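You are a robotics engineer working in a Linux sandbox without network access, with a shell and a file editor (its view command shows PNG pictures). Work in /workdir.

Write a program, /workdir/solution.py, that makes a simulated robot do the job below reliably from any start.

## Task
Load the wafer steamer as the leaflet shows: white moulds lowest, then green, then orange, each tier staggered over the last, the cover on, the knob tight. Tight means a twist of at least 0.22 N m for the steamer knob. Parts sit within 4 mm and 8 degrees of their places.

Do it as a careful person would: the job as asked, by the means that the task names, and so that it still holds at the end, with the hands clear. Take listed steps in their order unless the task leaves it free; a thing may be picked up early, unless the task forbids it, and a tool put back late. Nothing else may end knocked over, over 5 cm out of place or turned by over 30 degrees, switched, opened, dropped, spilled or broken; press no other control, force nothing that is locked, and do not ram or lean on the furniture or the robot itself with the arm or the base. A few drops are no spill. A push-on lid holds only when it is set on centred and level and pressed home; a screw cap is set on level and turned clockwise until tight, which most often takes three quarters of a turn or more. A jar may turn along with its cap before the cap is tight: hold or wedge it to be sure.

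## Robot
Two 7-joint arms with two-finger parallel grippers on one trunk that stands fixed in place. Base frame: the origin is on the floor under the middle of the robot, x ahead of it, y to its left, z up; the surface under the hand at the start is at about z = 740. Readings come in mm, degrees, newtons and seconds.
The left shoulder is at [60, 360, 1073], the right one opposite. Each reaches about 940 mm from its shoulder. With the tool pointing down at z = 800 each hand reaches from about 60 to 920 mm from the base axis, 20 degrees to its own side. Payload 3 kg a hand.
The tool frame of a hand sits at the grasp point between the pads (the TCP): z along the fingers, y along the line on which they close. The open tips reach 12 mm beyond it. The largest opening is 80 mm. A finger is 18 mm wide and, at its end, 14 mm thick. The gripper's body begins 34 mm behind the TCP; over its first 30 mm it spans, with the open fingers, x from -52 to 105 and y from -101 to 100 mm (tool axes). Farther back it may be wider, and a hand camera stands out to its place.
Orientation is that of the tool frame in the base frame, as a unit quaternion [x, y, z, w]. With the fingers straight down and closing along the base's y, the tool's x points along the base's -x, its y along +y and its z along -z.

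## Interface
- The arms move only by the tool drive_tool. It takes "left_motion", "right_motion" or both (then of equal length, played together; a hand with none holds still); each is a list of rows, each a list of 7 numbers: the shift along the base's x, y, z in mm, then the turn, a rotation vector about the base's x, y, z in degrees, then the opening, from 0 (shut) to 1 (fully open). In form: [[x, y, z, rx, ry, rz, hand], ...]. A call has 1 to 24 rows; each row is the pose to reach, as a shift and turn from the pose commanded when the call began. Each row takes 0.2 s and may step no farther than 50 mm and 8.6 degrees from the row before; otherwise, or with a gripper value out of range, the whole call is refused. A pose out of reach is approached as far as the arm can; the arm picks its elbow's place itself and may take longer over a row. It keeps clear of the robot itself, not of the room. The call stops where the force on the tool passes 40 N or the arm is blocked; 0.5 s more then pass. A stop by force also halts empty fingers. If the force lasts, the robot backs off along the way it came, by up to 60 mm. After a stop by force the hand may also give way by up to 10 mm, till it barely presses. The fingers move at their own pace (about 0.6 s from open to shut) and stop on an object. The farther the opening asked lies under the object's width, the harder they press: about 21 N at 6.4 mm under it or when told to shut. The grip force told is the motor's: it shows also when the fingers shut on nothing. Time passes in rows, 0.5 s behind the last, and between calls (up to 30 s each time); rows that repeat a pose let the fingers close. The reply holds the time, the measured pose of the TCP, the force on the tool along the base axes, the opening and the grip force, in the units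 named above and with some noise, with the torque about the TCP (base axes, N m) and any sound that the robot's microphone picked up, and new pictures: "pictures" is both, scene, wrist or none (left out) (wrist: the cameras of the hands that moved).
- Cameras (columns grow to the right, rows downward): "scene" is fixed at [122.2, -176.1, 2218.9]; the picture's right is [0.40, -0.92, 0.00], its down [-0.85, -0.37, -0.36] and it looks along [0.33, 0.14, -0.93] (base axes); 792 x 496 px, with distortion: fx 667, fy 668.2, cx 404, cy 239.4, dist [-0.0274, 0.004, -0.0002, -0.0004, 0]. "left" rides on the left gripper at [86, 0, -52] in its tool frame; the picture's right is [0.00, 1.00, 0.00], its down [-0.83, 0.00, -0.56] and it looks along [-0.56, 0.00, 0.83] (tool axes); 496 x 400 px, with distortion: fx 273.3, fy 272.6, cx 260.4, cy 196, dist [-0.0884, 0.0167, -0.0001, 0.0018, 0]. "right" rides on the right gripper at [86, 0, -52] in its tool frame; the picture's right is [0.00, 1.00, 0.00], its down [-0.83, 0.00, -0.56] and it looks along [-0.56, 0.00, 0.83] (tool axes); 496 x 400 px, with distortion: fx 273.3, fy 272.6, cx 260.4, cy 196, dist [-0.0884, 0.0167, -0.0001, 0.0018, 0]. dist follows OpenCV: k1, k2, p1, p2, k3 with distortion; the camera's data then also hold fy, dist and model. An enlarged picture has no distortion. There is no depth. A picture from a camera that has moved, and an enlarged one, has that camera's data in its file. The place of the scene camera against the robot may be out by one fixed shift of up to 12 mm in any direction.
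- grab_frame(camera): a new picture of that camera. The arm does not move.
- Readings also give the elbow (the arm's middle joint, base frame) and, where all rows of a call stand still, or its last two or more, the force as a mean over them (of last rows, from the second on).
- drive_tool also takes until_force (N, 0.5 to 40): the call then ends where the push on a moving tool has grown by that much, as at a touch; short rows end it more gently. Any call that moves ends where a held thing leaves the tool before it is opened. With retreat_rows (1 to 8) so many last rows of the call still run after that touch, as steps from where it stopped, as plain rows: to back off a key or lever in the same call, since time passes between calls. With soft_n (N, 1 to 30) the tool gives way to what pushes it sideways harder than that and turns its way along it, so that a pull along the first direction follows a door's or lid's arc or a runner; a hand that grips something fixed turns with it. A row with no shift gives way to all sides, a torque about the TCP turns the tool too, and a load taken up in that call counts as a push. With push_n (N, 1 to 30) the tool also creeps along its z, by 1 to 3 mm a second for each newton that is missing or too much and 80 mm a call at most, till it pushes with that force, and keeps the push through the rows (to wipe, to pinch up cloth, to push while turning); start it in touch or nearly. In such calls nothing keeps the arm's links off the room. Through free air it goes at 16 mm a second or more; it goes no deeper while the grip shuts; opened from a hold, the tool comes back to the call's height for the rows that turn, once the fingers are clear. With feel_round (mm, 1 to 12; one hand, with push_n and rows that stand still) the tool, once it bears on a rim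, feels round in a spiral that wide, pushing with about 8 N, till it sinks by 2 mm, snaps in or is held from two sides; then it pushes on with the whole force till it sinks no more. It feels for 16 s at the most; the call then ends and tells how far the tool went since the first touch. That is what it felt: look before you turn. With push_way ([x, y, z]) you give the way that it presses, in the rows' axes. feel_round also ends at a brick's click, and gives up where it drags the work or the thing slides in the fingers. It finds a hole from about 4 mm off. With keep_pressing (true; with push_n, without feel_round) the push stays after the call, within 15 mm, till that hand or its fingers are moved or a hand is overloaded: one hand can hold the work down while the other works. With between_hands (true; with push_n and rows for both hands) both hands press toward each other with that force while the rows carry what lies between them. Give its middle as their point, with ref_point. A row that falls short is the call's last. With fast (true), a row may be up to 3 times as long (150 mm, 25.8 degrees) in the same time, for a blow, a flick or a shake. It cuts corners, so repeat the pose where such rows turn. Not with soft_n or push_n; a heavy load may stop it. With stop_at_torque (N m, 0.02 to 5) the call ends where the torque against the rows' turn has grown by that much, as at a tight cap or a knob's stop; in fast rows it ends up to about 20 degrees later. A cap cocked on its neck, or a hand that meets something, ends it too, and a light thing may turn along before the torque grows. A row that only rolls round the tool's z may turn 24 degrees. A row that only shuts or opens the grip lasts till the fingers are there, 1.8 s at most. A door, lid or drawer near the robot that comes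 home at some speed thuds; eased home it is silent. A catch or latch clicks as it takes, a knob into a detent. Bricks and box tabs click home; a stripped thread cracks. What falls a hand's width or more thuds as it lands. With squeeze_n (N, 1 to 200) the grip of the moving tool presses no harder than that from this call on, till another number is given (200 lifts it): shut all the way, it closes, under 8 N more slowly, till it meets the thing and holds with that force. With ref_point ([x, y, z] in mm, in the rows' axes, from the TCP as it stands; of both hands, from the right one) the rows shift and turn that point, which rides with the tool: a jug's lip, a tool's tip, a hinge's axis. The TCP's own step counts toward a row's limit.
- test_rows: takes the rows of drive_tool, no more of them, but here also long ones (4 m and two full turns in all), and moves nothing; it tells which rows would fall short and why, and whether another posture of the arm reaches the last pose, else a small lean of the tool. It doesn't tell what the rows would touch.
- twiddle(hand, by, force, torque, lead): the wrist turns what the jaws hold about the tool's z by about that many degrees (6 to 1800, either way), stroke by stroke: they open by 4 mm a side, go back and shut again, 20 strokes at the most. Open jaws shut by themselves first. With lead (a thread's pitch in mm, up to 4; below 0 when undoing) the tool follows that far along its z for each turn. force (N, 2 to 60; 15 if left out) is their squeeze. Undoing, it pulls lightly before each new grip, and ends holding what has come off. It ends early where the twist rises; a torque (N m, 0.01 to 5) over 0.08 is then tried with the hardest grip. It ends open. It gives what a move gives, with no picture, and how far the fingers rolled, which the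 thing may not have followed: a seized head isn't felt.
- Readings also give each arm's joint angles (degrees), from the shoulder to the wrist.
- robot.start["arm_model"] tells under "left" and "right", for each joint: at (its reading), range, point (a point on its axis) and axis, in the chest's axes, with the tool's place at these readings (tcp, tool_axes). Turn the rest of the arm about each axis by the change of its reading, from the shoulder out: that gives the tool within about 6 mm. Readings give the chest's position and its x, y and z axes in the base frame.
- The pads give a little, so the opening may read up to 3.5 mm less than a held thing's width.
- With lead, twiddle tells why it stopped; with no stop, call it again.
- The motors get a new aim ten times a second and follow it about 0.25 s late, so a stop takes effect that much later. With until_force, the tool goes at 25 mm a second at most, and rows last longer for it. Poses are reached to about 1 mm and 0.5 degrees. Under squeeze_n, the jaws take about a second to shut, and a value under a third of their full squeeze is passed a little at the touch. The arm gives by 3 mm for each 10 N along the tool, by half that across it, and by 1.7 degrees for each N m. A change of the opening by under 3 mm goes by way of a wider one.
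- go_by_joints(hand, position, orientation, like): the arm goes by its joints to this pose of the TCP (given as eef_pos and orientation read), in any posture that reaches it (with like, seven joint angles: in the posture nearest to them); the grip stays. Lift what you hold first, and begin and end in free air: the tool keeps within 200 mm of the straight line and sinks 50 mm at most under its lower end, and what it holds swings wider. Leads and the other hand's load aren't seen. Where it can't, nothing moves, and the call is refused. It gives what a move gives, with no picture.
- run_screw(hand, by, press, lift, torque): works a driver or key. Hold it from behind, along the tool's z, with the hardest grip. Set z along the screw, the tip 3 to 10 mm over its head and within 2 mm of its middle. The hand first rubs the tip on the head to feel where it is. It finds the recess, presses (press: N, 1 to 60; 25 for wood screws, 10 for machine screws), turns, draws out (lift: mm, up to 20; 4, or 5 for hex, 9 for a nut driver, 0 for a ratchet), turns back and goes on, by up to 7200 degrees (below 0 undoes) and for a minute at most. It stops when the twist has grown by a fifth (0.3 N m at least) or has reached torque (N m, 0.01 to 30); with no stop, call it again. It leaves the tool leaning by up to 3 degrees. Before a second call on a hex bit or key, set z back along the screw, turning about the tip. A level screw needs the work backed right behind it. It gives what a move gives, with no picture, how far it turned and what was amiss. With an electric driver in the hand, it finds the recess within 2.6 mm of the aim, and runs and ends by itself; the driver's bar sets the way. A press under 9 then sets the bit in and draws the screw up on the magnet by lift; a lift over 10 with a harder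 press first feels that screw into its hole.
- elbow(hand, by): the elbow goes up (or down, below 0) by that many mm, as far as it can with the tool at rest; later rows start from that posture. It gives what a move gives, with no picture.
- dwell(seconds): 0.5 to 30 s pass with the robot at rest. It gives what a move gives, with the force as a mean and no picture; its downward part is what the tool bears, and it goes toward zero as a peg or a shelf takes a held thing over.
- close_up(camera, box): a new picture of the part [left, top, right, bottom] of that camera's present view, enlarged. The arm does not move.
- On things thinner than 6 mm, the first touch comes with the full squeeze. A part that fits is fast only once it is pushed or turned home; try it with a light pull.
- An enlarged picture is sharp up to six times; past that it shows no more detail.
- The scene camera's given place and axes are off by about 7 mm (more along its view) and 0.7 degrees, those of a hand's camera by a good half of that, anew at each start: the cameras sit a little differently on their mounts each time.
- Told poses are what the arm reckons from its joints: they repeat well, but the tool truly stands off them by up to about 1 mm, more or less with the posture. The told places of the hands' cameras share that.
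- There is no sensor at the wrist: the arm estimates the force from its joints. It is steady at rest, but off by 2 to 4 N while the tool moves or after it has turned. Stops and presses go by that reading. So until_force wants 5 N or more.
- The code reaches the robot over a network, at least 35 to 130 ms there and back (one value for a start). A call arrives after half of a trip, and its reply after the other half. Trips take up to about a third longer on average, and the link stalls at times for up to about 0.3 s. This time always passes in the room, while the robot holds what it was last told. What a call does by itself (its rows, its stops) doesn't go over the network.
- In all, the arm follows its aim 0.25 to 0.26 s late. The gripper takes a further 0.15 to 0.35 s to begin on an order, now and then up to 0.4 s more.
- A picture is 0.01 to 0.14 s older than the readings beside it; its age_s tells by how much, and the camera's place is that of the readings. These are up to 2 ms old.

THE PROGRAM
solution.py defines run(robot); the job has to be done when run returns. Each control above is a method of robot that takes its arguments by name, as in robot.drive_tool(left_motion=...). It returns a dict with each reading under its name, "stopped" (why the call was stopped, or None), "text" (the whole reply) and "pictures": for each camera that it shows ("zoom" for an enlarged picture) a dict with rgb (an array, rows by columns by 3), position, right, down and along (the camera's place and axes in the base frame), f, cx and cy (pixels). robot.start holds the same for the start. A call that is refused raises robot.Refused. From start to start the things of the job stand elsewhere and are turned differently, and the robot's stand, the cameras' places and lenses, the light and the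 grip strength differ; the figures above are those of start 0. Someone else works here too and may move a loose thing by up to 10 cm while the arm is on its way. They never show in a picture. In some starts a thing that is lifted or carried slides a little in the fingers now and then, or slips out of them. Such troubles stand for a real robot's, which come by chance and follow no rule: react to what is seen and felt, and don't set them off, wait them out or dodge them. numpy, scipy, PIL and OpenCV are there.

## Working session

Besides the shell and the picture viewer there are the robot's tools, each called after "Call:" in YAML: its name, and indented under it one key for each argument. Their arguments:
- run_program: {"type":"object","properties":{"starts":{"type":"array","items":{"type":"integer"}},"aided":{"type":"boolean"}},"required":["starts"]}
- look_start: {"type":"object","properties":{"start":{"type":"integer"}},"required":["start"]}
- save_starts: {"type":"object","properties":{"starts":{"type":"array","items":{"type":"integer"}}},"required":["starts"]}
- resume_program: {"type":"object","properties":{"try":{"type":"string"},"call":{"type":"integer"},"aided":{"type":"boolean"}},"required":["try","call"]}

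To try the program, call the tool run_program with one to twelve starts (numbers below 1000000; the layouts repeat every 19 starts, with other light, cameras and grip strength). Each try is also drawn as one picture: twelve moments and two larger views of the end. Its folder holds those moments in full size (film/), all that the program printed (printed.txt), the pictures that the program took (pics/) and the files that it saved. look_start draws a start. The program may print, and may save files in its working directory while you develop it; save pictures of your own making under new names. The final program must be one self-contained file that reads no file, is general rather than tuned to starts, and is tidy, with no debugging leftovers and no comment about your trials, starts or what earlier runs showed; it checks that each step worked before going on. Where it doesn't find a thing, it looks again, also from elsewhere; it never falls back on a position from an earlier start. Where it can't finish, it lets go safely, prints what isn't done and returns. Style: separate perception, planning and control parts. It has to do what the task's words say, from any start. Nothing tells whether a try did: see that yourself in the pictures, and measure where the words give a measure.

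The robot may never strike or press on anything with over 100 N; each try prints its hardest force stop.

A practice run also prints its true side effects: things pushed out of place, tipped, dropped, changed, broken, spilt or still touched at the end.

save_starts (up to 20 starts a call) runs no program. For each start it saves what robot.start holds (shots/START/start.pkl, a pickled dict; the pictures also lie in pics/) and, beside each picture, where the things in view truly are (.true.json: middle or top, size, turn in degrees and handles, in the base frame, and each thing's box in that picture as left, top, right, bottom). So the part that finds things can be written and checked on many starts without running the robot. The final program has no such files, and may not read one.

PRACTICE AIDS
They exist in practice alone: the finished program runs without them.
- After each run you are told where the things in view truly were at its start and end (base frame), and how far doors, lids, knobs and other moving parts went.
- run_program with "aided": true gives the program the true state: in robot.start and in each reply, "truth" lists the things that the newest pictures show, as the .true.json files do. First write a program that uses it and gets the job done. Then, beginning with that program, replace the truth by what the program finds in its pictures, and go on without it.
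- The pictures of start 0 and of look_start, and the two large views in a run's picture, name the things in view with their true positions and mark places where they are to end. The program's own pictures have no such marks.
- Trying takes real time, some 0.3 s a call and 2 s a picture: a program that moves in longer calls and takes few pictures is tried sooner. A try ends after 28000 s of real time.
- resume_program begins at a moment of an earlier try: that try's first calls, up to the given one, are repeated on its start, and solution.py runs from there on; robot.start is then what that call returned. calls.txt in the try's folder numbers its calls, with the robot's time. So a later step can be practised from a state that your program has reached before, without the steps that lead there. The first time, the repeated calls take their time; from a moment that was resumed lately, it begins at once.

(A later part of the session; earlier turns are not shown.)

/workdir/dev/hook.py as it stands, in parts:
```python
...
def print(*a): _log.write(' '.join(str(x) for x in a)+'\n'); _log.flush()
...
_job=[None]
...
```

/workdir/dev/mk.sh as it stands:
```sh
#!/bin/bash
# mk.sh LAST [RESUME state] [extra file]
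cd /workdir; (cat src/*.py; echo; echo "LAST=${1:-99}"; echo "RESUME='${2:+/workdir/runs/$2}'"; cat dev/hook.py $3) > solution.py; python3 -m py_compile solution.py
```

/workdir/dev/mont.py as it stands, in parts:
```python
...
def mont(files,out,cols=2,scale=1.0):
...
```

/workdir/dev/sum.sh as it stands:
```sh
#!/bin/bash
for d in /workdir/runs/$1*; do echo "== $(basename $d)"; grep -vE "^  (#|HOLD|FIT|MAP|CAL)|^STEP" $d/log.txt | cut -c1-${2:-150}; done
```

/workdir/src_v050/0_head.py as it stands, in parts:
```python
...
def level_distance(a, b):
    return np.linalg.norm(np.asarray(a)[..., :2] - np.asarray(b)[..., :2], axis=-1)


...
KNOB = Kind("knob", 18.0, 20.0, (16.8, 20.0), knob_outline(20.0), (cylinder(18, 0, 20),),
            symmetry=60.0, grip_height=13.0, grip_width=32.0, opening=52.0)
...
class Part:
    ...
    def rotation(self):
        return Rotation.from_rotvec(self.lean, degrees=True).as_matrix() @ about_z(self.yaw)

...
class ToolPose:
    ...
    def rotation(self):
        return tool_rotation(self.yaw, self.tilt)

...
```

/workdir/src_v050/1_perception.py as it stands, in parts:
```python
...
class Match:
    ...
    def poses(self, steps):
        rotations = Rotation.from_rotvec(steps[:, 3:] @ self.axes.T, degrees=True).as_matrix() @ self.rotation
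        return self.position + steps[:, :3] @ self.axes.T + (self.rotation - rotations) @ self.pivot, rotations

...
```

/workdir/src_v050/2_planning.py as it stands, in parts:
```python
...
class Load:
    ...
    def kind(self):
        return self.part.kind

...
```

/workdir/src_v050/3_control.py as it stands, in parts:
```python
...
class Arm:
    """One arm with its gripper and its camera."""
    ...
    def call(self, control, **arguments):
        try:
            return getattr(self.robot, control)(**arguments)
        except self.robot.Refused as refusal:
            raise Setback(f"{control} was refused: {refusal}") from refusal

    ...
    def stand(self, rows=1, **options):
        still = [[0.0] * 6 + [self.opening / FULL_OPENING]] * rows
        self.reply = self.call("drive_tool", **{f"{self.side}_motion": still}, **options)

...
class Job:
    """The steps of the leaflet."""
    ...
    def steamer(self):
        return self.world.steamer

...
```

View /workdir/runs/050_start554/film.png

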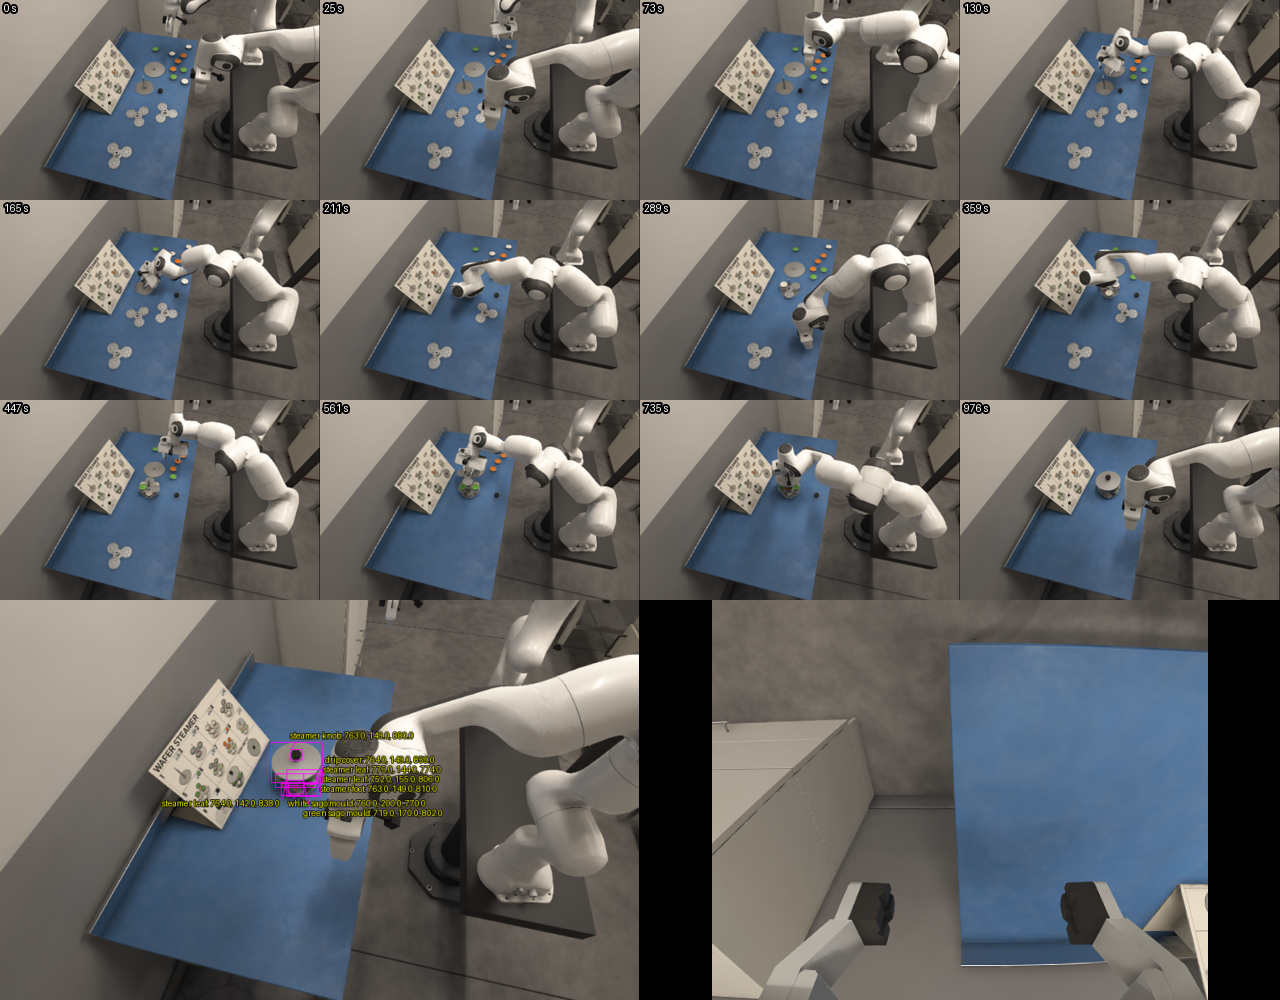

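```bash
cd /workdir && cat runs/050_start548/pics/386_zoom.json | head -c 700; echo; ls runs/050_start548/pics | head -12; cat > dev/tiers.py <<'E'
import sys,json,glob,cv2,numpy as np
sys.path.insert(0,'/workdir/dev'); from mont import mont
run=sys.argv[1]; tiles=[]
for d in sorted(glob.glob(f'/workdir/runs/{run}_*')):
    js=sorted(glob.glob(d+'/pics/*.json')); J=[json.load(open(j)) for j in js]
    got=[]
    for k in range(len(js)-1):
        a,b=J[k],J[k+1]
        if 'zoom' in js[k+1] and 'zoom' not in js[k] and 'scene' not in js[k]:
            pa,pb=np.array(a['position']),np.array(b['position'])
            if a['along'][2]<-0.96 and 995<pb[2]<1025 and np.linalg.norm((pa-pb)[:2])<15 and pa[2]-pb[2]>8: got.append((round((pa[2]-pb[2]-18)/32),js[k],a,pb))
    for t in range(3):
        g=[x for x in got if x[0]==t]
        if not g: tiles.append(np.zeros((220,220,3),np.uint8)); continue
        _,j,a,pb=g[-1]; p=np.array([pb[0],pb[1],770+32*t])-a['position']; z=p@a['along']
        f=a.get('f',a.get('fx')); u,v=a['cx']+f*(p@a['right'])/z,a['cy']+f*(p@a['down'])/z
        im=cv2.getRectSubPix(cv2.imread(j[:-4]+'png'),(220,220),(float(u),float(v))); cv2.putText(im,d[-3:]+' t%d'%t,(3,14),0,0.5,(0,255,255),1); tiles.append(im)
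mont(tiles,'/tmp/tiers.png',6,1.0)
E
python3 dev/tiers.py 050
```

```text
{"position": [591.2, 38.0, 938.1], "right": [-0.9462, -0.3237, 0.002], "down": [-0.2654, 0.7793, 0.5677], "along": [-0.1852, 0.5366, -0.8233], "f": 567.3, "cx": 239.9, "cy": -58.4, "age_s": 0.1}
000_left.json
000_left.png
000_right.json
000_right.png
000_scene.json
000_scene.png
003_right.json
003_right.png
006_right.json
006_right.png
009_right.json
009_right.png
```

View /tmp/tiers.png

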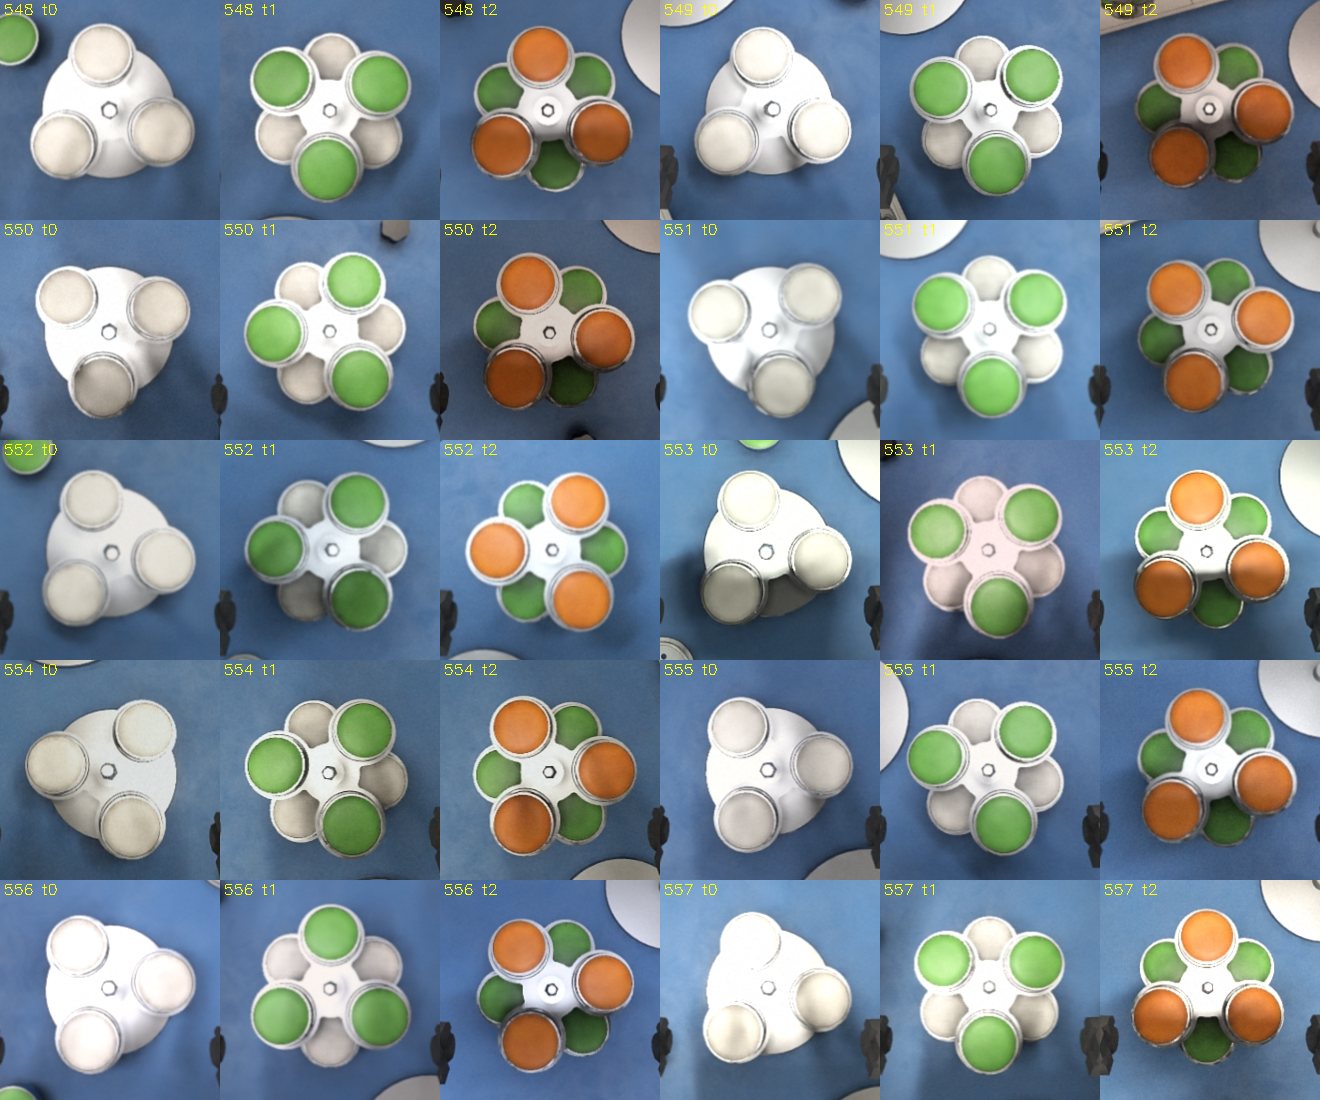

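```bash
cd /workdir && cat dev/hook.py; for f in e5 e6 e7 e8; do echo "--- $f"; head -c 900 dev/$f.py; done; ls runs/045_start541 runs/045_start403
```

```text
# ---------------- development wrapper ----------------
import pickle, sys, traceback, time, os
_log=open('log.txt','w'); _n=[0]; _pic=[0]; _truth=[None]
def print(*a): _log.write(' '.join(str(x) for x in a)+'\n'); _log.flush()
np.set_printoptions(precision=2,suppress=True,linewidth=200)
class _Spy:
    def __init__(s,r): s.r=r; s.start=r.start; s.Refused=r.Refused
    def __getattr__(s,name):
        def f(**kw):
            _n[0]+=1
            r=getattr(s.r,name)(**kw)
            if r.get('pictures'):
                _pic[0]+=1; print(f'  #{_n[0]} picture {_pic[0]} {name}')
                if r.get('truth'): _truth[0]=r['truth']; pickle.dump(r['truth'],open(f'fits/{_pic[0]:03d}.truth','wb'))
                return r
            side=kw.get('hand') or ('left' if 'left_motion' in kw else 'right')
            g=lambda k:r.get(side+'_'+k)
            o={k:v for k,v in kw.items() if 'motion' not in k}
            known=('time','left_','right_','chest','left joints','right joints')
            extra=[l for l in r['text'].split('\n') if not l.startswith(known)]
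            print(f"  #{_n[0]} {r.get('time')} {side[0]} {g('eef_pos')} F{g('force')} Tz{(g('wrist_torque') or [0])[-1]} w{g('width')}/{g('gripper_force')} q{[round(x) for x in g('joint angles') or []]}".replace(', ',','),o or '',extra or '')
            return r
        return f
def _draw(m,size=400,pad=1.2):
    px,n=m.trace(np.zeros((1,6)));px=px[0];seen=sample(m.view.clear,px)>.99
    q=px[seen] if seen.sum()>3 else px
    c=(q.min(0)+q.max(0))/2;h=(q.max(0)-q.min(0)).max()/2*pad;S=size/2/h
    M=np.array([[S,0,size/2-S*c[0]],[0,S,size/2-S*c[1]]])
    im=cv2.warpAffine(np.ascontiguousarray(m.view.colours.rgb[...,::-1]).astype('u1'),M,(size,size),flags=cv2.INTER_CUBIC)
    for p,s in zip(px,seen): cv2.circle(im,tuple(np.clip(np.round(M@[*p,1]),-9999,9999).astype(int).tolist()),1,(255,0,255) if s else (0,0,0),-1)
    cv2.putText(im,f'{m.support:.2f} {m.visible:.2f}',(3,size-5),0,.5,(0,255,255));return im
os.makedirs('fits',exist_ok=True)
def _watch(name):
    f=globals()[name]
    def g(view,*a,**k):
        m=f(view,*a,**k); base=f'fits/{_pic[0]:03d}_{name[4:]}'
        while os.path.exists(base+'.pkl'): base+='+'
        pickle.dump((dict(view.picture,rgb=None),view.position,view.axes,np.packbits(view.clear>0),[getattr(x,'name',x) if isinstance(x,Kind) else x for x in a if not isinstance(x,Part)],_pic[0]),open(base+'.pkl','wb'))
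        if isinstance(m,Match):
            cv2.imwrite(base+'.jpg',_draw(m)); print('  FIT',_pic[0],name,m.position,f'yaw {m.yaw:.1f} lean {np.degrees(m.rotation[:2,2])} sup {m.support:.2f} vis {m.visible:.2f}')
        else: print('  FIT',_pic[0],name,m and (m.position,round(m.yaw,1)))
        return m
    globals()[name]=g
for _k in [k for k in globals() if k.startswith('fit_') and k not in('fit_perched','fit_resting')]: _watch(_k)
_fp=find_perched
def find_perched(views,kind,supports,z):
    t=time.process_time(); r=_fp(views,kind,supports,z); w=_job[0].world
    _P(open(f'fits/{_pic[0]:03d}_perched.pk','wb')).dump(([(dict(v.picture,rgb=np.asarray(v.picture['rgb'],'u1')),v.position,v.axes,np.packbits(v.clear>0)) for v in views],kind,supports,z,w))
    print('  PERCHED',_pic[0],kind.name,f'{time.process_time()-t:.0f}s',[(p.colour,p.position.round().tolist(),np.round(p.lean[:2]).tolist()) for p in r if not w.explains(p,11)][:3],'explained',sum(w.explains(p,11) for p in r))
    return r
_fq=fit_perched
def fit_perched(views,part):
    t=time.process_time(); m=_fq(views,part)
    _P(open(f'fits/{_pic[0]:03d}_fallen.pk','wb')).dump(([(dict(v.picture,rgb=np.asarray(v.picture['rgb'],'u1')),v.position,v.axes,np.packbits(v.clear>0)) for v in views],part,None,None,None))
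    cv2.imwrite(f'fits/{_pic[0]:03d}_fallen.jpg',np.hstack([_draw(replace(m,view=v)) for v in views]))
    print('  FALLEN',_pic[0],f'{time.process_time()-t:.0f}s',part.position,'->',m.position,f'lean {m.lean:.1f} sup {m.support:.2f} vis {m.visible:.2f}'); return m
_job=[None]
_fr=fit_resting
def _pack(views): return [(dict(v.picture,rgb=np.asarray(v.picture['rgb'],'u1')),v.position,v.axes,np.packbits(v.clear>0)) for v in views]
def fit_resting(views,kind,spot):
    t=time.process_time(); r=_fr(views,kind,spot)
    T=[x for x in _truth[0] or [] if kind.name in x['name'] and level_distance(x['centre'],spot)<30]
    _P(open(f'fits/{_pic[0]:03d}_{kind.name}0.pk','wb')).dump((_pack(views),spot,spot[2],T[0]['tilt'] if T else None,None))
    print('  RESTING',_pic[0],kind.name,f'{time.process_time()-t:.0f}s share {r[0]:.2f} lean {np.degrees(np.arccos(r[2][2,2])):.0f} toward {bearing(r[2][:,2]):.0f}',r[1]+kind.height/2*r[2][:,2],'truth',[(x['centre'],x['tilt']) for x in T]); return r
_fs=filling_shift
def filling_shift(view,position):
    r=_fs(view,position); print('  FIT',_pic[0],'filling',np.round(r,2)); return r
_wr=Arm.wring
def _w(s):
    t=_wr(s); print('  TWIST',round(t,2)); return t
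Arm.wring=_w
_hold=Arm.hold
def _h(s,*a):
    _hold(s,*a); l=s.load; t=l.pose_for(np.zeros(3),0.).tilt
    print('  HOLD',l.kind.name,tool_rotation(0.,s.pose.tilt)@l.offset,f'tilt {t:.1f} (tool {s.pose.tilt:.1f}, yaw {s.pose.yaw:.0f}) roll {np.degrees(l.rotation[1,2]):.1f}')
Arm.hold=_h
class _P(pickle.Pickler):
    def persistent_id(s,o):
        if isinstance(o,Kind): return o.name.upper()
        if isinstance(o,_Spy): return '_robot'
        if isinstance(o,type) and globals().get(o.__name__) is o and o.__module__==__name__: return o.__name__
class _U(pickle.Unpickler):
    def persistent_load(s,i): return globals()[i]
def run(robot):
    global _robot
    _robot=_Spy(robot); first=0; t0=time.time()
    if RESUME: first,job=_U(open(RESUME,'rb')).load(); globals().get('patch',id)(job)
    else: job=Job(_robot)
    _job[0]=job; job.__dict__.setdefault('taken',None); job.__dict__.setdefault('carrier',job.busy_arm)
    try:
        for k,step in list(enumerate(job.steps()))[first:LAST]:
            _P(open(f'state{k}.pkl','wb')).dump((k,job)); print('STEP',k,step[0],'after call',_n[0],'real',round(time.time()-t0),'cpu',round(time.process_time()))
            if not job.attempt(*step): sys.stdout.write('GAVE UP '+step[0]); print('GAVE UP'); break
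            if k==0:
                for a in job.arms: print('  CAL',a.side,a.mounting_error,round(a.table_z,2))
                print('  MAP',[(p.kind.name if not p.tints else colour_name(p.tints),*p.position[:2].round().astype(int).tolist()) for p in job.world.parts],job.world.sides,job.world.backdrop.min(0,initial=9999),job.world.backdrop.max(0,initial=-9999))
                cv2.imwrite('table.png',job.world.table.astype('u1')*255)
        _P(open(f'state_end.pkl','wb')).dump((LAST if LAST<99 else len(job.steps()),job)); print('END after call',_n[0],'real',round(time.time()-t0))
        if 'extra' in globals(): extra(job,_robot)
        elif LAST==99: job.attempt('finish',job.finish,())
    except Exception: print('FAILED',traceback.format_exc()); sys.stdout.write(traceback.format_exc()[-600:])
--- e5
def extra(job,robot):
    """practice only: let parts fall onto others, then retrieve them"""
    w=job.world; rng=np.random.default_rng(int(os.environ.get('SEED',SEED)))
    for kind,onto,off,height in DROPS:
        try:
            targets=[w.steamer.centre] if onto is FOOT else [p.position for p in w.loose(onto)]
            target=targets[rng.integers(len(targets))]
            spot=at_height(target+off*heading(rng.uniform(0,360)),w.table_z)
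            parts=sorted([p for p in w.loose(kind) if level_distance(p.position,target)>5],key=lambda p:level_distance(p.position,spot)+rng.uniform(0,200))
            free=spare_spots(w,kind.radius,spot)[0]
            arm,plan=next((a,t) for p in parts for a in job.by_nearness(spot) if (t:=plan_transfer(a.kinematics,w,p,free)))
            print('DROP',kind.name,'onto',onto.name,off,spot,'call',_n[0])
            job.pick(arm,plan.part,plan.pi--- e6
def extra(job,robot):
    arm=min(job.arms,key=lambda a:level_distance(robot.start[a.side+'_eef_pos'],job.steamer.centre))
    for a in job.arms:
        a.reply=robot.start; a.aim=ToolPose(a.reading('eef_pos'),-60.); a.adopt_pose()
    arm.opening=LEAF.opening; job.busy_arm=arm; s=job.steamer
    job.square_leaf(arm,s.origin(arm.table_z,COLLAR_TOP+TIER_HEIGHT),s.leaf_yaw(1))
    sys.stdout.write('squared')
--- e7
def extra(job,robot):
    arm=min(job.arms,key=lambda a:level_distance(robot.start[a.side+'_eef_pos'],job.steamer.centre))
    for a in job.arms:
        a.reply=robot.start; a.aim=ToolPose(a.reading('eef_pos'),-60.); a.adopt_pose()
    arm.opening=LEAF.opening; job.busy_arm=arm; s=job.steamer
    s.leaf_yaws.append(job.check_placed(arm,LEAF,s.origin(arm.table_z,COLLAR_TOP+TIER_HEIGHT),s.leaf_yaw(1)+span(7,7)))
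    for step in job.steps()[7:11]:
        print('STEP',step[0]); job.attempt(*step)
--- e8

def truth_near(arm,name,p):
    arm.look(); T=[x for x in arm.reply['truth'] if name in x['name']]
    x=min(T,key=lambda x:level_distance(x['centre'],p)); print('TRUTH',{k:v for k,v in x.items() if k in('name','centre','yaw','size','tilt')}); return np.array(x['centre'],float),x['tilt']
def dump(job,tag,c,tilt):
    for suffix,at in (('',at_height(c,job.world.table_z)+cylinder(36,0,50)),('_wide',None)):
        arm,views=job.look_down_on(c,at)
        _P(open(f'fits/{tag}{suffix}.pk','wb')).dump(([(dict(v.picture,rgb=np.asarray(v.picture['rgb'],'u1')),v.position,v.axes,np.packbits(v.clear>0)) for v in views],c,arm.table_z,tilt,job.world))
def tumble(job,arm,parts,near):
    w=job.world; z=arm.table_z
    for part,name,half in parts:
        kind=part.kind
        for spot in spare_spots(w,replace(part,kind=COVER),near)+spare_spots(w,part,near):
            yaws=[y for y in tool_yaws(arruns/045_start403:
calls.txt
film
film.png
fits
log.txt
pics
printed.txt
solution.py
state0.pkl
state_end.pkl
table.png

runs/045_start541:
calls.txt
film
film.png
fits
log.txt
pics
printed.txt
solution.py
state0.pkl
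state_end.pkl
table.png
```

```bash
cd /workdir && cat > dev/e10.py <<'E'

# practice only: open the fingers in mid-carry now and then, to exercise the recovery
_rng=[None]; _doom=[None]
_hold2=Job.pick
def _pick(s,arm,part,pose):
    if _rng[0] is None: _rng[0]=np.random.default_rng(int(abs(part.position[0])*1000))
    r=_hold2(s,arm,part,pose); _doom[0]=_rng[0].random()<(0.5 if part.kind is KNOB else 0.3) and not part.fallen; return r
Job.pick=_pick
_drive=Arm.drive
def _d(s,poses,**o):
    if not (s.load and _doom[0] and not o and len(poses)>5): return _drive(s,poses,**o)
    _doom[0]=False; k=int(_rng[0].integers(3,len(poses)+1)); poses=poses[:k]
    rows=[np.concatenate([p.position-s.aim.position,Rotation.from_matrix(p.rotation@s.aim_rotation.T).as_rotvec(degrees=True),[(s.load.kind.grip_width+8)/80*(i>=k-3)]]).tolist() for i,p in enumerate(poses)]
    s.reply=s.call('drive_tool',**{f'{s.side}_motion':rows}); s.aim,s.aim_rotation=poses[-1],poses[-1].rotation
    s.stand(); s.stand(3)
    T=s.call('grab_frame',camera='scene').get('truth') or []
    T=[(x['name'],np.round(x['centre']).tolist(),x['tilt']) for x in T if s.load.kind.name in x['name'] and level_distance(x['centre'],s.aim.position)<110]
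    print('DROP',s.load.kind.name,'call',_n[0],s.aim.position.round(),'steamer',round(level_distance(s.aim.position,_job[0].steamer.centre)),T[:4])
    return 'left the tool'
Arm.drive=_d
E
dev/mk.sh 99 "" dev/e10.py && free -g | head -2
```

```text
               total        used        free      shared  buff/cache   available
Mem:               3           0           3           0           0           3
```

Call:
run_program:
  starts: [539,540,542,543,544,546]
  aided: true

```text
start 539: the program ran to its end; ended at 1681 s after 820 calls; force stops 0; side effects: none; picture: runs/051_start539/film.png
truly, at the start (base frame, mm): steamer foot middle [658.0, 108.0, 810.0], turned 1.0 degrees; steamer leaf middle [458.0, 314.0, 756.0], turned -90.0 degrees; white sago mould middle [449.0, 167.0, 749.0], turned -63.0 degrees; white sago mould middle [522.0, -407.0, 749.0], turned 54.0 degrees; white sago mould middle [464.0, -252.0, 749.0], turned -96.0 degrees; steamer leaf middle [671.0, 296.0, 756.0], turned -45.0 degrees; green sago mould middle [800.0, -312.0, 749.0], turned -6.0 degrees; green sago mould middle [517.0, 44.0, 749.0], turned 32.0 degrees; green sago mould middle [545.0, -113.0, 749.0], turned 81.0 degrees; steamer leaf middle [576.0, 549.0, 756.0], turned -68.0 degrees; orange sago mould middle [449.0, -51.0, 749.0], turned -174.0 degrees; orange sago mould middle [437.0, -389.0, 749.0], turned -9.0 degrees; orange sago mould middle [579.0, -306.0, 749.0], turned -106.0 degrees; drip cover middle [717.0, -73.0, 751.0], turned -92.0 degrees; steamer knob middle [445.0, 71.0, 750.0], turned 99.0 degrees; leaflet middle [944.0, -5.0, 873.0], turned -89.0 degrees
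truly, at the end (base frame, mm): drip cover middle [659.0, 106.0, 859.0], turned -152.0 degrees; steamer knob middle [659.0, 106.0, 880.0], turned 63.0 degrees

start 540: the program ran to its end; ended at 1111 s after 496 calls; force stops 0; side effects: none; picture: runs/051_start540/film.png
truly, at the start (base frame, mm): steamer foot middle [651.0, -52.0, 810.0], turned -103.0 degrees; steamer leaf middle [549.0, 169.0, 756.0], turned -86.0 degrees; white sago mould middle [796.0, -54.0, 749.0], turned 97.0 degrees; white sago mould middle [482.0, -233.0, 749.0], turned -171.0 degrees; white sago mould middle [487.0, -431.0, 749.0], turned 41.0 degrees; steamer leaf middle [765.0, 160.0, 756.0], turned 15.0 degrees; green sago mould middle [773.0, -534.0, 749.0], turned 26.0 degrees; green sago mould middle [595.0, -210.0, 749.0], turned -91.0 degrees; green sago mould middle [856.0, -413.0, 749.0], turned 170.0 degrees; steamer leaf middle [747.0, 415.0, 756.0], turned 50.0 degrees; orange sago mould middle [524.0, -133.0, 749.0], turned 3.0 degrees; orange sago mould middle [537.0, -324.0, 749.0], turned 74.0 degrees; orange sago mould middle [596.0, -585.0, 749.0], turned 137.0 degrees; drip cover middle [746.0, -268.0, 751.0], turned -86.0 degrees; steamer knob middle [490.0, 1.0, 750.0], turned -100.0 degrees
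truly, at the end (base frame, mm): steamer foot middle [650.0, -52.0, 810.0], turned -104.0 degrees; steamer leaf middle [647.0, -40.0, 774.0], turned -164.0 degrees; white sago mould middle [698.0, -64.0, 770.0], turned -65.0 degrees; white sago mould middle [636.0, -5.0, 770.0], turned -143.0 degrees; white sago mould middle [615.0, -87.0, 770.0], turned -96.0 degrees; steamer leaf middle [653.0, -65.0, 806.0], turned 15.0 degrees; green sago mould middle [602.0, -40.0, 802.0], turned 64.0 degrees; green sago mould middle [684.0, -18.0, 802.0], turned -91.0 degrees; green sago mould middle [663.0, -100.0, 802.0], turned -25.0 degrees; steamer leaf middle [641.0, -61.0, 838.0], turned -44.0 degrees; orange sago mould middle [635.0, -4.0, 834.0], turned -118.0 degrees; orange sago mould middle [615.0, -88.0, 834.0], turned 133.0 degrees; drip cover middle [649.0, -52.0, 859.0], turned -88.0 degrees; steamer knob middle [650.0, -52.0, 880.0], turned -137.0 degrees

start 542: the program ran to its end; ended at 904 s after 379 calls; force stops 0; side effects: none; picture: runs/051_start542/film.png
truly, at the start (base frame, mm): steamer foot middle [655.0, 50.0, 810.0], turned -90.0 degrees; steamer leaf middle [538.0, 248.0, 756.0], turned -80.0 degrees; white sago mould middle [485.0, 14.0, 749.0], turned 48.0 degrees; white sago mould middle [551.0, -435.0, 749.0], turned 44.0 degrees; white sago mould middle [504.0, -257.0, 749.0], turned -86.0 degrees; steamer leaf middle [724.0, 248.0, 756.0], turned -47.0 degrees; green sago mould middle [473.0, -183.0, 749.0], turned -92.0 degrees; green sago mould middle [535.0, -72.0, 749.0], turned 12.0 degrees; green sago mould middle [795.0, -391.0, 749.0], turned -119.0 degrees; steamer leaf middle [552.0, 484.0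, 756.0], turned 170.0 degrees; orange sago mould middle [590.0, -223.0, 749.0], turned -69.0 degrees; orange sago mould middle [599.0, -308.0, 749.0], turned 91.0 degrees; orange sago mould middle [701.0, -343.0, 749.0], turned -176.0 degrees; drip cover middle [747.0, -178.0, 751.0], turned -102.0 degrees; steamer knob middle [519.0, 96.0, 750.0], turned 168.0 degrees; leaflet middle [976.0, 134.0, 873.0], turned -89.0 degrees
truly, at the end (base frame, mm): steamer foot middle [658.0, 50.0, 810.0], turned -97.0 degrees; steamer leaf middle [651.0, 40.0, 774.0], turned -32.0 degrees; white sago mould middle [708.0, 48.0, 770.0], turned 45.0 degrees; white sago mould middle [634.0, 95.0, 770.0], turned -87.0 degrees; steamer leaf middle [645.0, 52.0, 806.0], turned -96.0 degrees; green sago mould middle [688.0, 90.0, 802.0], turned -88.0 degrees; green sago mould middle [678.0, 4.0, 802.0], turned 100.0 degrees; green sago mould middle [608.0, 55.0, 802.0], turned -86.0 degrees; steamer leaf middle [653.0, 62.0, 838.0], turned -157.0 degrees; orange sago mould middle [638.0, 96.0, 834.0], turned -116.0 degrees; orange sago mould middle [627.0, 11.0, 834.0], turned 167.0 degrees; drip cover middle [658.0, 50.0, 859.0], turned -110.0 degrees; steamer knob middle [658.0, 50.0, 880.0], turned 130.0 degrees

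start 543: the program ran to its end; ended at 1329 s after 617 calls; force stops 0; side effects: none; picture: runs/051_start543/film.png
truly, at the start (base frame, mm): steamer foot middle [638.0, -44.0, 810.0], turned -87.0 degrees; steamer leaf middle [471.0, 70.0, 756.0], turned 178.0 degrees; white sago mould middle [508.0, -76.0, 749.0], turned 71.0 degrees; white sago mould middle [620.0, -585.0, 749.0], turned -8.0 degrees; white sago mould middle [433.0, -403.0, 749.0], turned -109.0 degrees; steamer leaf middle [681.0, 185.0, 756.0], turned -42.0 degrees; green sago mould middle [454.0, -298.0, 749.0], turned -96.0 degrees; green sago mould middle [481.0, -188.0, 749.0], turned -72.0 degrees; green sago mould middle [640.0, -421.0, 749.0], turned 21.0 degrees; steamer leaf middle [612.0, 420.0, 756.0], turned 65.0 degrees; orange sago mould middle [538.0, -270.0, 749.0], turned -79.0 degrees; orange sago mould middle [517.0, -383.0, 749.0], turned 162.0 degrees; orange sago mould middle [453.0, -552.0, 749.0], turned 114.0 degrees; drip cover middle [686.0, -238.0, 751.0], turned 8.0 degrees; steamer knob middle [415.0, -58.0, 750.0], turned -35.0 degrees; leaflet middle [953.0, 3.0, 873.0], turned -88.0 degrees
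truly, at the end (base frame, mm): steamer foot middle [640.0, -43.0, 810.0], turned -86.0 degrees; steamer leaf middle [633.0, -33.0, 774.0], turned -145.0 degrees; white sago mould middle [620.0, -90.0, 770.0], turned -158.0 degrees; steamer leaf middle [628.0, -45.0, 806.0], turned -84.0 degrees; green sago mould middle [671.0, -83.0, 802.0], turned -42.0 degrees; green sago mould middle [591.0, -50.0, 802.0], turned -69.0 degrees; steamer leaf middle [635.0, -55.0, 838.0], turned -25.0 degrees; drip cover middle [641.0, -44.0, 859.0], turned 4.0 degrees; steamer knob middle [640.0, -43.0, 880.0], turned -68.0 degrees

start 544: the program ran to its end; ended at 1275 s after 645 calls; force stops 0; side effects: none; picture: runs/051_start544/film.png
truly, at the start (base frame, mm): steamer foot middle [707.0, -45.0, 810.0], turned -92.0 degrees; steamer leaf middle [582.0, 154.0, 756.0], turned -78.0 degrees; white sago mould middle [602.0, -290.0, 749.0], turned -151.0 degrees; white sago mould middle [803.0, -435.0, 749.0], turned -49.0 degrees; white sago mould middle [532.0, -110.0, 749.0], turned 108.0 degrees; steamer leaf middle [786.0, 161.0, 756.0], turned -42.0 degrees; green sago mould middle [519.0, -204.0, 749.0], turned 117.0 degrees; green sago mould middle [639.0, -182.0, 749.0], turned 129.0 degrees; green sago mould middle [732.0, -536.0, 749.0], turned 135.0 degrees; steamer leaf middle [758.0, 386.0, 756.0], turned 100.0 degrees; orange sago mould middle [601.0, -564.0, 749.0], turned 155.0 degrees; orange sago mould middle [546.0, -451.0, 749.0], turned -162.0 degrees; orange sago mould middle [643.0, -410.0, 749.0], turned 122.0 degrees; drip cover middle [798.0, -243.0, 751.0], turned -89.0 degrees; steamer knob middle [574.0, -11.0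, 750.0], turned 57.0 degrees
truly, at the end (base frame, mm): steamer foot middle [709.0, -46.0, 810.0], turned -94.0 degrees; steamer leaf middle [722.0, -47.0, 774.0], turned 86.0 degrees; white sago mould middle [681.0, -87.0, 770.0], turned 87.0 degrees; white sago mould middle [759.0, -50.0, 770.0], turned -51.0 degrees; white sago mould middle [687.0, -2.0, 770.0], turned 157.0 degrees; steamer leaf middle [702.0, -56.0, 838.0], turned -34.0 degrees; green sago mould middle [737.0, -4.0, 802.0], turned 125.0 degrees; green sago mould middle [731.0, -91.0, 802.0], turned 68.0 degrees; green sago mould middle [660.0, -43.0, 802.0], turned 139.0 degrees; steamer leaf middle [714.0, -57.0, 806.0], turned 26.0 degrees; orange sago mould middle [682.0, -87.0, 834.0], turned 134.0 degrees; orange sago mould middle [688.0, -1.0, 834.0], turned 120.0 degrees; drip cover middle [709.0, -46.0, 859.0], turned -95.0 degrees; steamer knob middle [709.0, -46.0, 880.0], turned -2.0 degrees

start 546: the program ran to its end; ended at 1221 s after 541 calls; force stops 0; side effects: none; picture: runs/051_start546/film.png
truly, at the start (base frame, mm): steamer foot middle [740.0, 90.0, 810.0], turned 94.0 degrees; steamer leaf middle [536.0, 272.0, 756.0], turned -86.0 degrees; white sago mould middle [495.0, 102.0, 749.0], turned 83.0 degrees; white sago mould middle [508.0, -167.0, 749.0], turned -83.0 degrees; white sago mould middle [682.0, -398.0, 749.0], turned 110.0 degrees; steamer leaf middle [721.0, 296.0, 756.0], turned -45.0 degrees; green sago mould middle [524.0, -64.0, 749.0], turned 136.0 degrees; green sago mould middle [853.0, -256.0, 749.0], turned 41.0 degrees; green sago mould middle [711.0, -245.0, 749.0], turned 159.0 degrees; steamer leaf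 middle [638.0, 539.0, 756.0], turned -95.0 degrees; orange sago mould middle [588.0, -149.0, 749.0], turned -103.0 degrees; orange sago mould middle [473.0, -280.0, 749.0], turned -169.0 degrees; orange sago mould middle [565.0, -278.0, 749.0], turned 23.0 degrees; drip cover middle [734.0, -103.0, 751.0], turned -89.0 degrees; steamer knob middle [621.0, 57.0, 750.0], turned -76.0 degrees
truly, at the end (base frame, mm): steamer foot middle [742.0, 89.0, 810.0], turned 92.0 degrees; steamer leaf middle [730.0, 89.0, 806.0], turned -89.0 degrees; white sago mould middle [716.0, 132.0, 770.0], turned 149.0 degrees; white sago mould middle [793.0, 89.0, 770.0], turned -80.0 degrees; white sago mould middle [717.0, 46.0, 770.0], turned -94.0 degrees; steamer leaf middle [736.0, 78.0, 774.0], turned -29.0 degrees; green sago mould middle [767.0, 132.0, 802.0], turned 178.0 degrees; green sago mould middle [693.0, 86.0, 802.0], turned -116.0 degrees; steamer leaf middle [736.0, 100.0, 838.0], turned -151.0 degrees; drip cover middle [743.0, 89.0, 859.0], turned -167.0 degrees; steamer knob middle [742.0, 89.0, 880.0], turned -114.0 degrees
```

```bash
cd /workdir && cp solution_v050.py solution.py; dev/sum.sh 051 170 | grep -vE "FALLEN|PERCHED|TWIST" | sed 's/ sago mould//g; s/steamer //g; s/\.0\b//g'; python3 dev/tiers.py 051
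```

```text
== 051_start539
leaf 1: the fingers met something above the leaf
DROP leaf call 146 [590. 181. 934.] 101 [('leaf', [557, 212, 758], 2), ('leaf', [647, 102, 774], 0)]
leaf 2: the leaf left the fingers
DROP mould call 244 [541.  45. 847.] 133 [('white', [615, 83, 770], 0), ('green', [517, 43, 749], 0)]
green mould 3: the mould left the fingers
DROP mould call 274 [660.  57. 912.] 50 [('white', [657, 159, 770], 0), ('white', [615, 83, 770], 0), ('white', [702.
green mould 3: the mould left the fingers
  RESTING 103 mould 0s share 0.06 lean 85 toward 40 [370.93 305.75 763.93] truth []
DROP mould call 343 [571. 221. 834.] 142 [('white', [657, 159, 770], 0), ('green', [614, 133, 802], 0), ('green', [55
green mould 3: the mould left the fingers
  RESTING 110 mould 0s share 0.04 lean 85 toward -105 [368.85 182.27 763.93] truth []
DROP mould call 367 [620. 131. 923.] 44 [('white', [657, 159, 770], 0), ('white', [615, 83, 770], 0), ('white', [702.
green mould 3: the mould left the fingers
  RESTING 123 mould 0s share 0.88 lean 180 toward 0 [567.51 222.89 747.28] truth [([567, 223, 749], 180)]
  RESTING 127 mould 0s share 0.05 lean 85 toward -45 [368.01 131.85 763.93] truth []
  RESTING 129 mould 0s share 0.05 lean 0 toward 0 [366.3  336.9  747.28] truth []
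DROP mould call 476 [653. 156. 938.] 47 [('white', [657, 159, 770], 0), ('white', [615, 83, 770], 0), ('white', [702.
orange mould 1: the mould left the fingers
  RESTING 153 mould 0s share 0.05 lean 85 toward 10 [373.13 102.18 763.93] truth []
  RESTING 155 mould 0s share 0.04 lean 85 toward -175 [372.16 330.57 763.93] truth []
DROP mould call 566 [700.  79. 939.] 50 [('white', [657, 159, 770], 0), ('white', [615, 83, 770], 0), ('white', [702.
orange mould 3: the mould left the fingers
  RESTING 176 mould 0s share 0.04 lean 85 toward -5 [848.17  95.25 765.73] truth []
DROP cover call 628 [657. 108. 922.] 2 []
cover: the cover left the fingers
DROP cover call 705 [550. 284. 855.] 206 [('drip cover', [540, 301, 751], 0)]
cover: the cover left the fingers
The knob went 22 degrees past the cover; its last twist read 0.43 N m.
END after call 819 real 2564
== 051_start540
DROP mould call 112 [ 576. -198.  810.] 163 [('white', [554, -259, 749], 0), ('green', [595, -210, 749], 0), ('orange
white mould 3: the mould left the fingers
  RESTING 45 mould 0s share 0.68 lean 0 toward 0 [ 553.1  -259.43  750.17] truth [([554, -259, 749], 0)]
  RESTING 47 mould 0s share 0.04 lean 0 toward 0 [ 414.73 -409.87  750.17] truth []
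  RESTING 49 mould 0s share 0.04 lean 85 toward 0 [ 424.74 -256.6   766.82] truth []
DROP mould call 155 [613. -94. 924.] 56 [('white', [700, -64, 770], 0), ('white', [636, -5, 770], 0), ('white', [608.
white mould 3: the mould left the fingers
  RESTING 63 mould 0s share 0.71 lean 0 toward 0 [ 498.6  -218.    750.17] truth [([500, -218, 749], 0)]
DROP mould call 264 [ 711. -355.  805.] 309 [('green', [728, -410, 749], 0)]
green mould 2: the mould left the fingers
DROP leaf call 337 [652. -46. 933.] 5 [('leaf', [648, -40, 774], 0), ('leaf', [655, -64, 806], 0)]
leaf 3: the leaf left the fingers
The knob went 20 degrees past the cover; its last twist read 0.45 N m.
END after call 495 real 1668
== 051_start542
DROP mould call 74 [707.  49. 880.] 51 [('white', [705, 50, 770], 0)]
white mould 1: the mould left the fingers
DROP mould call 176 [589.  20. 904.] 74 [('white', [636, 4, 770], 0), ('white', [628, 91, 770], 0), ('green', [553,
green mould 2: the mould left the fingers
  RESTING 61 mould 0s share 0.05 lean 85 toward -80 [ 418.13 -141.62  764.22] truth []
  RESTING 63 mould 0s share 0.05 lean 0 toward 0 [412.56  57.03 747.58] truth []
The knob went 22 degrees past the cover; its last twist read 0.42 N m.
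END after call 377 real 1327
== 051_start543
DROP mould call 75 [689. -42. 907.] 51 []
white mould 1: the mould left the fingers
  RESTING 39 mould 0s share 0.04 lean 85 toward 180 [857.02 -17.38 765.98] truth []
  RESTING 51 mould 0s share 0.64 lean 0 toward 0 [ 560.1  -200.24  749.33] truth [([560, -198, 749], 0)]
  RESTING 53 mould 0s share 0.05 lean 85 toward 85 [ 368.92 -287.93  765.98] truth []
DROP mould call 234 [657. -82. 913.] 41 [('white', [611, -3, 770], 0), ('white', [689, -41, 770], 0), ('white', [617.
green mould 1: the mould left the fingers
  RESTING 81 mould 0s share 0.55 lean 180 toward 0 [ 649.55 -142.37  749.33] truth [([650, -141, 752], 173)]
DROP mould call 315 [ 628. -124.  882.] 80 [('white', [689, -41, 770], 0), ('white', [617, -90, 770], 0), ('green', [
green mould 3: the mould left the fingers
  RESTING 108 mould 0s share 0.05 lean 85 toward -10 [ 375.72 -111.43  764.42] truth []
leaf 3: the leaf stays askew on the rod
DROP leaf call 465 [606. 371. 813.] 415 [('leaf', [614, 410, 756], 0)]
leaf 3: the leaf left the fingers
The knob went 18 degrees past the cover; its last twist read 0.35 N m.
END after call 616 real 1806
== 051_start544
DROP knob call 56 [ 565. -109.  802.] 156 [('knob', [578, -113, 758], 90)]
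making room: the knob left the fingers
  RESTING 37 knob 0s share 0.84 lean 90 toward 5 [ 578.3  -112.51  757.5 ] truth [([578, -113, 758], 90)]
  RESTING 51 knob 0s share 0.96 lean 0 toward 0 [ 539.92 -339.4   749.8 ] truth [([539, -339, 750], 0)]
DROP mould call 221 [681. -90. 880.] 52 [('white', [679, -84, 772], 5), ('white', [756, -48, 770], 0), ('white', [683
white mould 3: the mould left the fingers
white mould 3: the fingers missed the mould
  RESTING 86 mould 0s share 0.74 lean 0 toward 0 [ 618.92 -279.83  748.33] truth [([619, -279, 749], 0)]
  RESTING 88 mould 0s share 0.04 lean 85 toward -80 [ 466.38 -273.91  764.98] truth []
DROP cover call 469 [ 779. -203.  873.] 173 [('drip cover', [796, -240, 751], 0)]
cover: the cover left the fingers
DROP knob call 541 [ 652. -144.  887.] 112 [('knob', [629, -177, 750], 0)]
knob: the knob left the fingers
  RESTING 177 knob 0s share 0.97 lean 0 toward 0 [ 629.9  -177.58  749.8 ] truth [([629, -177, 750], 0)]
  RESTING 179 knob 0s share 0.06 lean 90 toward 0 [ 473.84 -274.16  757.18] truth []
  RESTING 181 knob 0s share 0.06 lean 41 toward 65 [ 466.95 -114.4   754.63] truth []
The knob went 14 degrees past the cover; its last twist read 0.37 N m.
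END after call 643 real 1899
== 051_start546
green mould 1: the mould left the fingers
green mould 2: the mould left the fingers
  RESTING 64 mould 0s share 0.13 lean 85 toward -115 [871.02 -77.49 765.9 ] truth []
DROP mould call 218 [ 706. -114.  805.] 208 [('green', [707, -164, 755], 3)]
green mould 2: the mould left the fingers
leaf 3: the leaf left the fingers
DROP leaf call 316 [741.  95. 934.] 5 [('leaf', [728, 89, 806], 0), ('leaf', [734, 79, 774], 0)]
leaf 3: the leaf left the fingers
orange mould 3: the fingers missed the mould
DROP cover call 441 [738. -12. 918.] 101 [('drip cover', [726, -56, 795], 33)]
cover: the cover left the fingers
The knob went 18 degrees past the cover; its last twist read 0.39 N m.
END after call 539 real 1809
```

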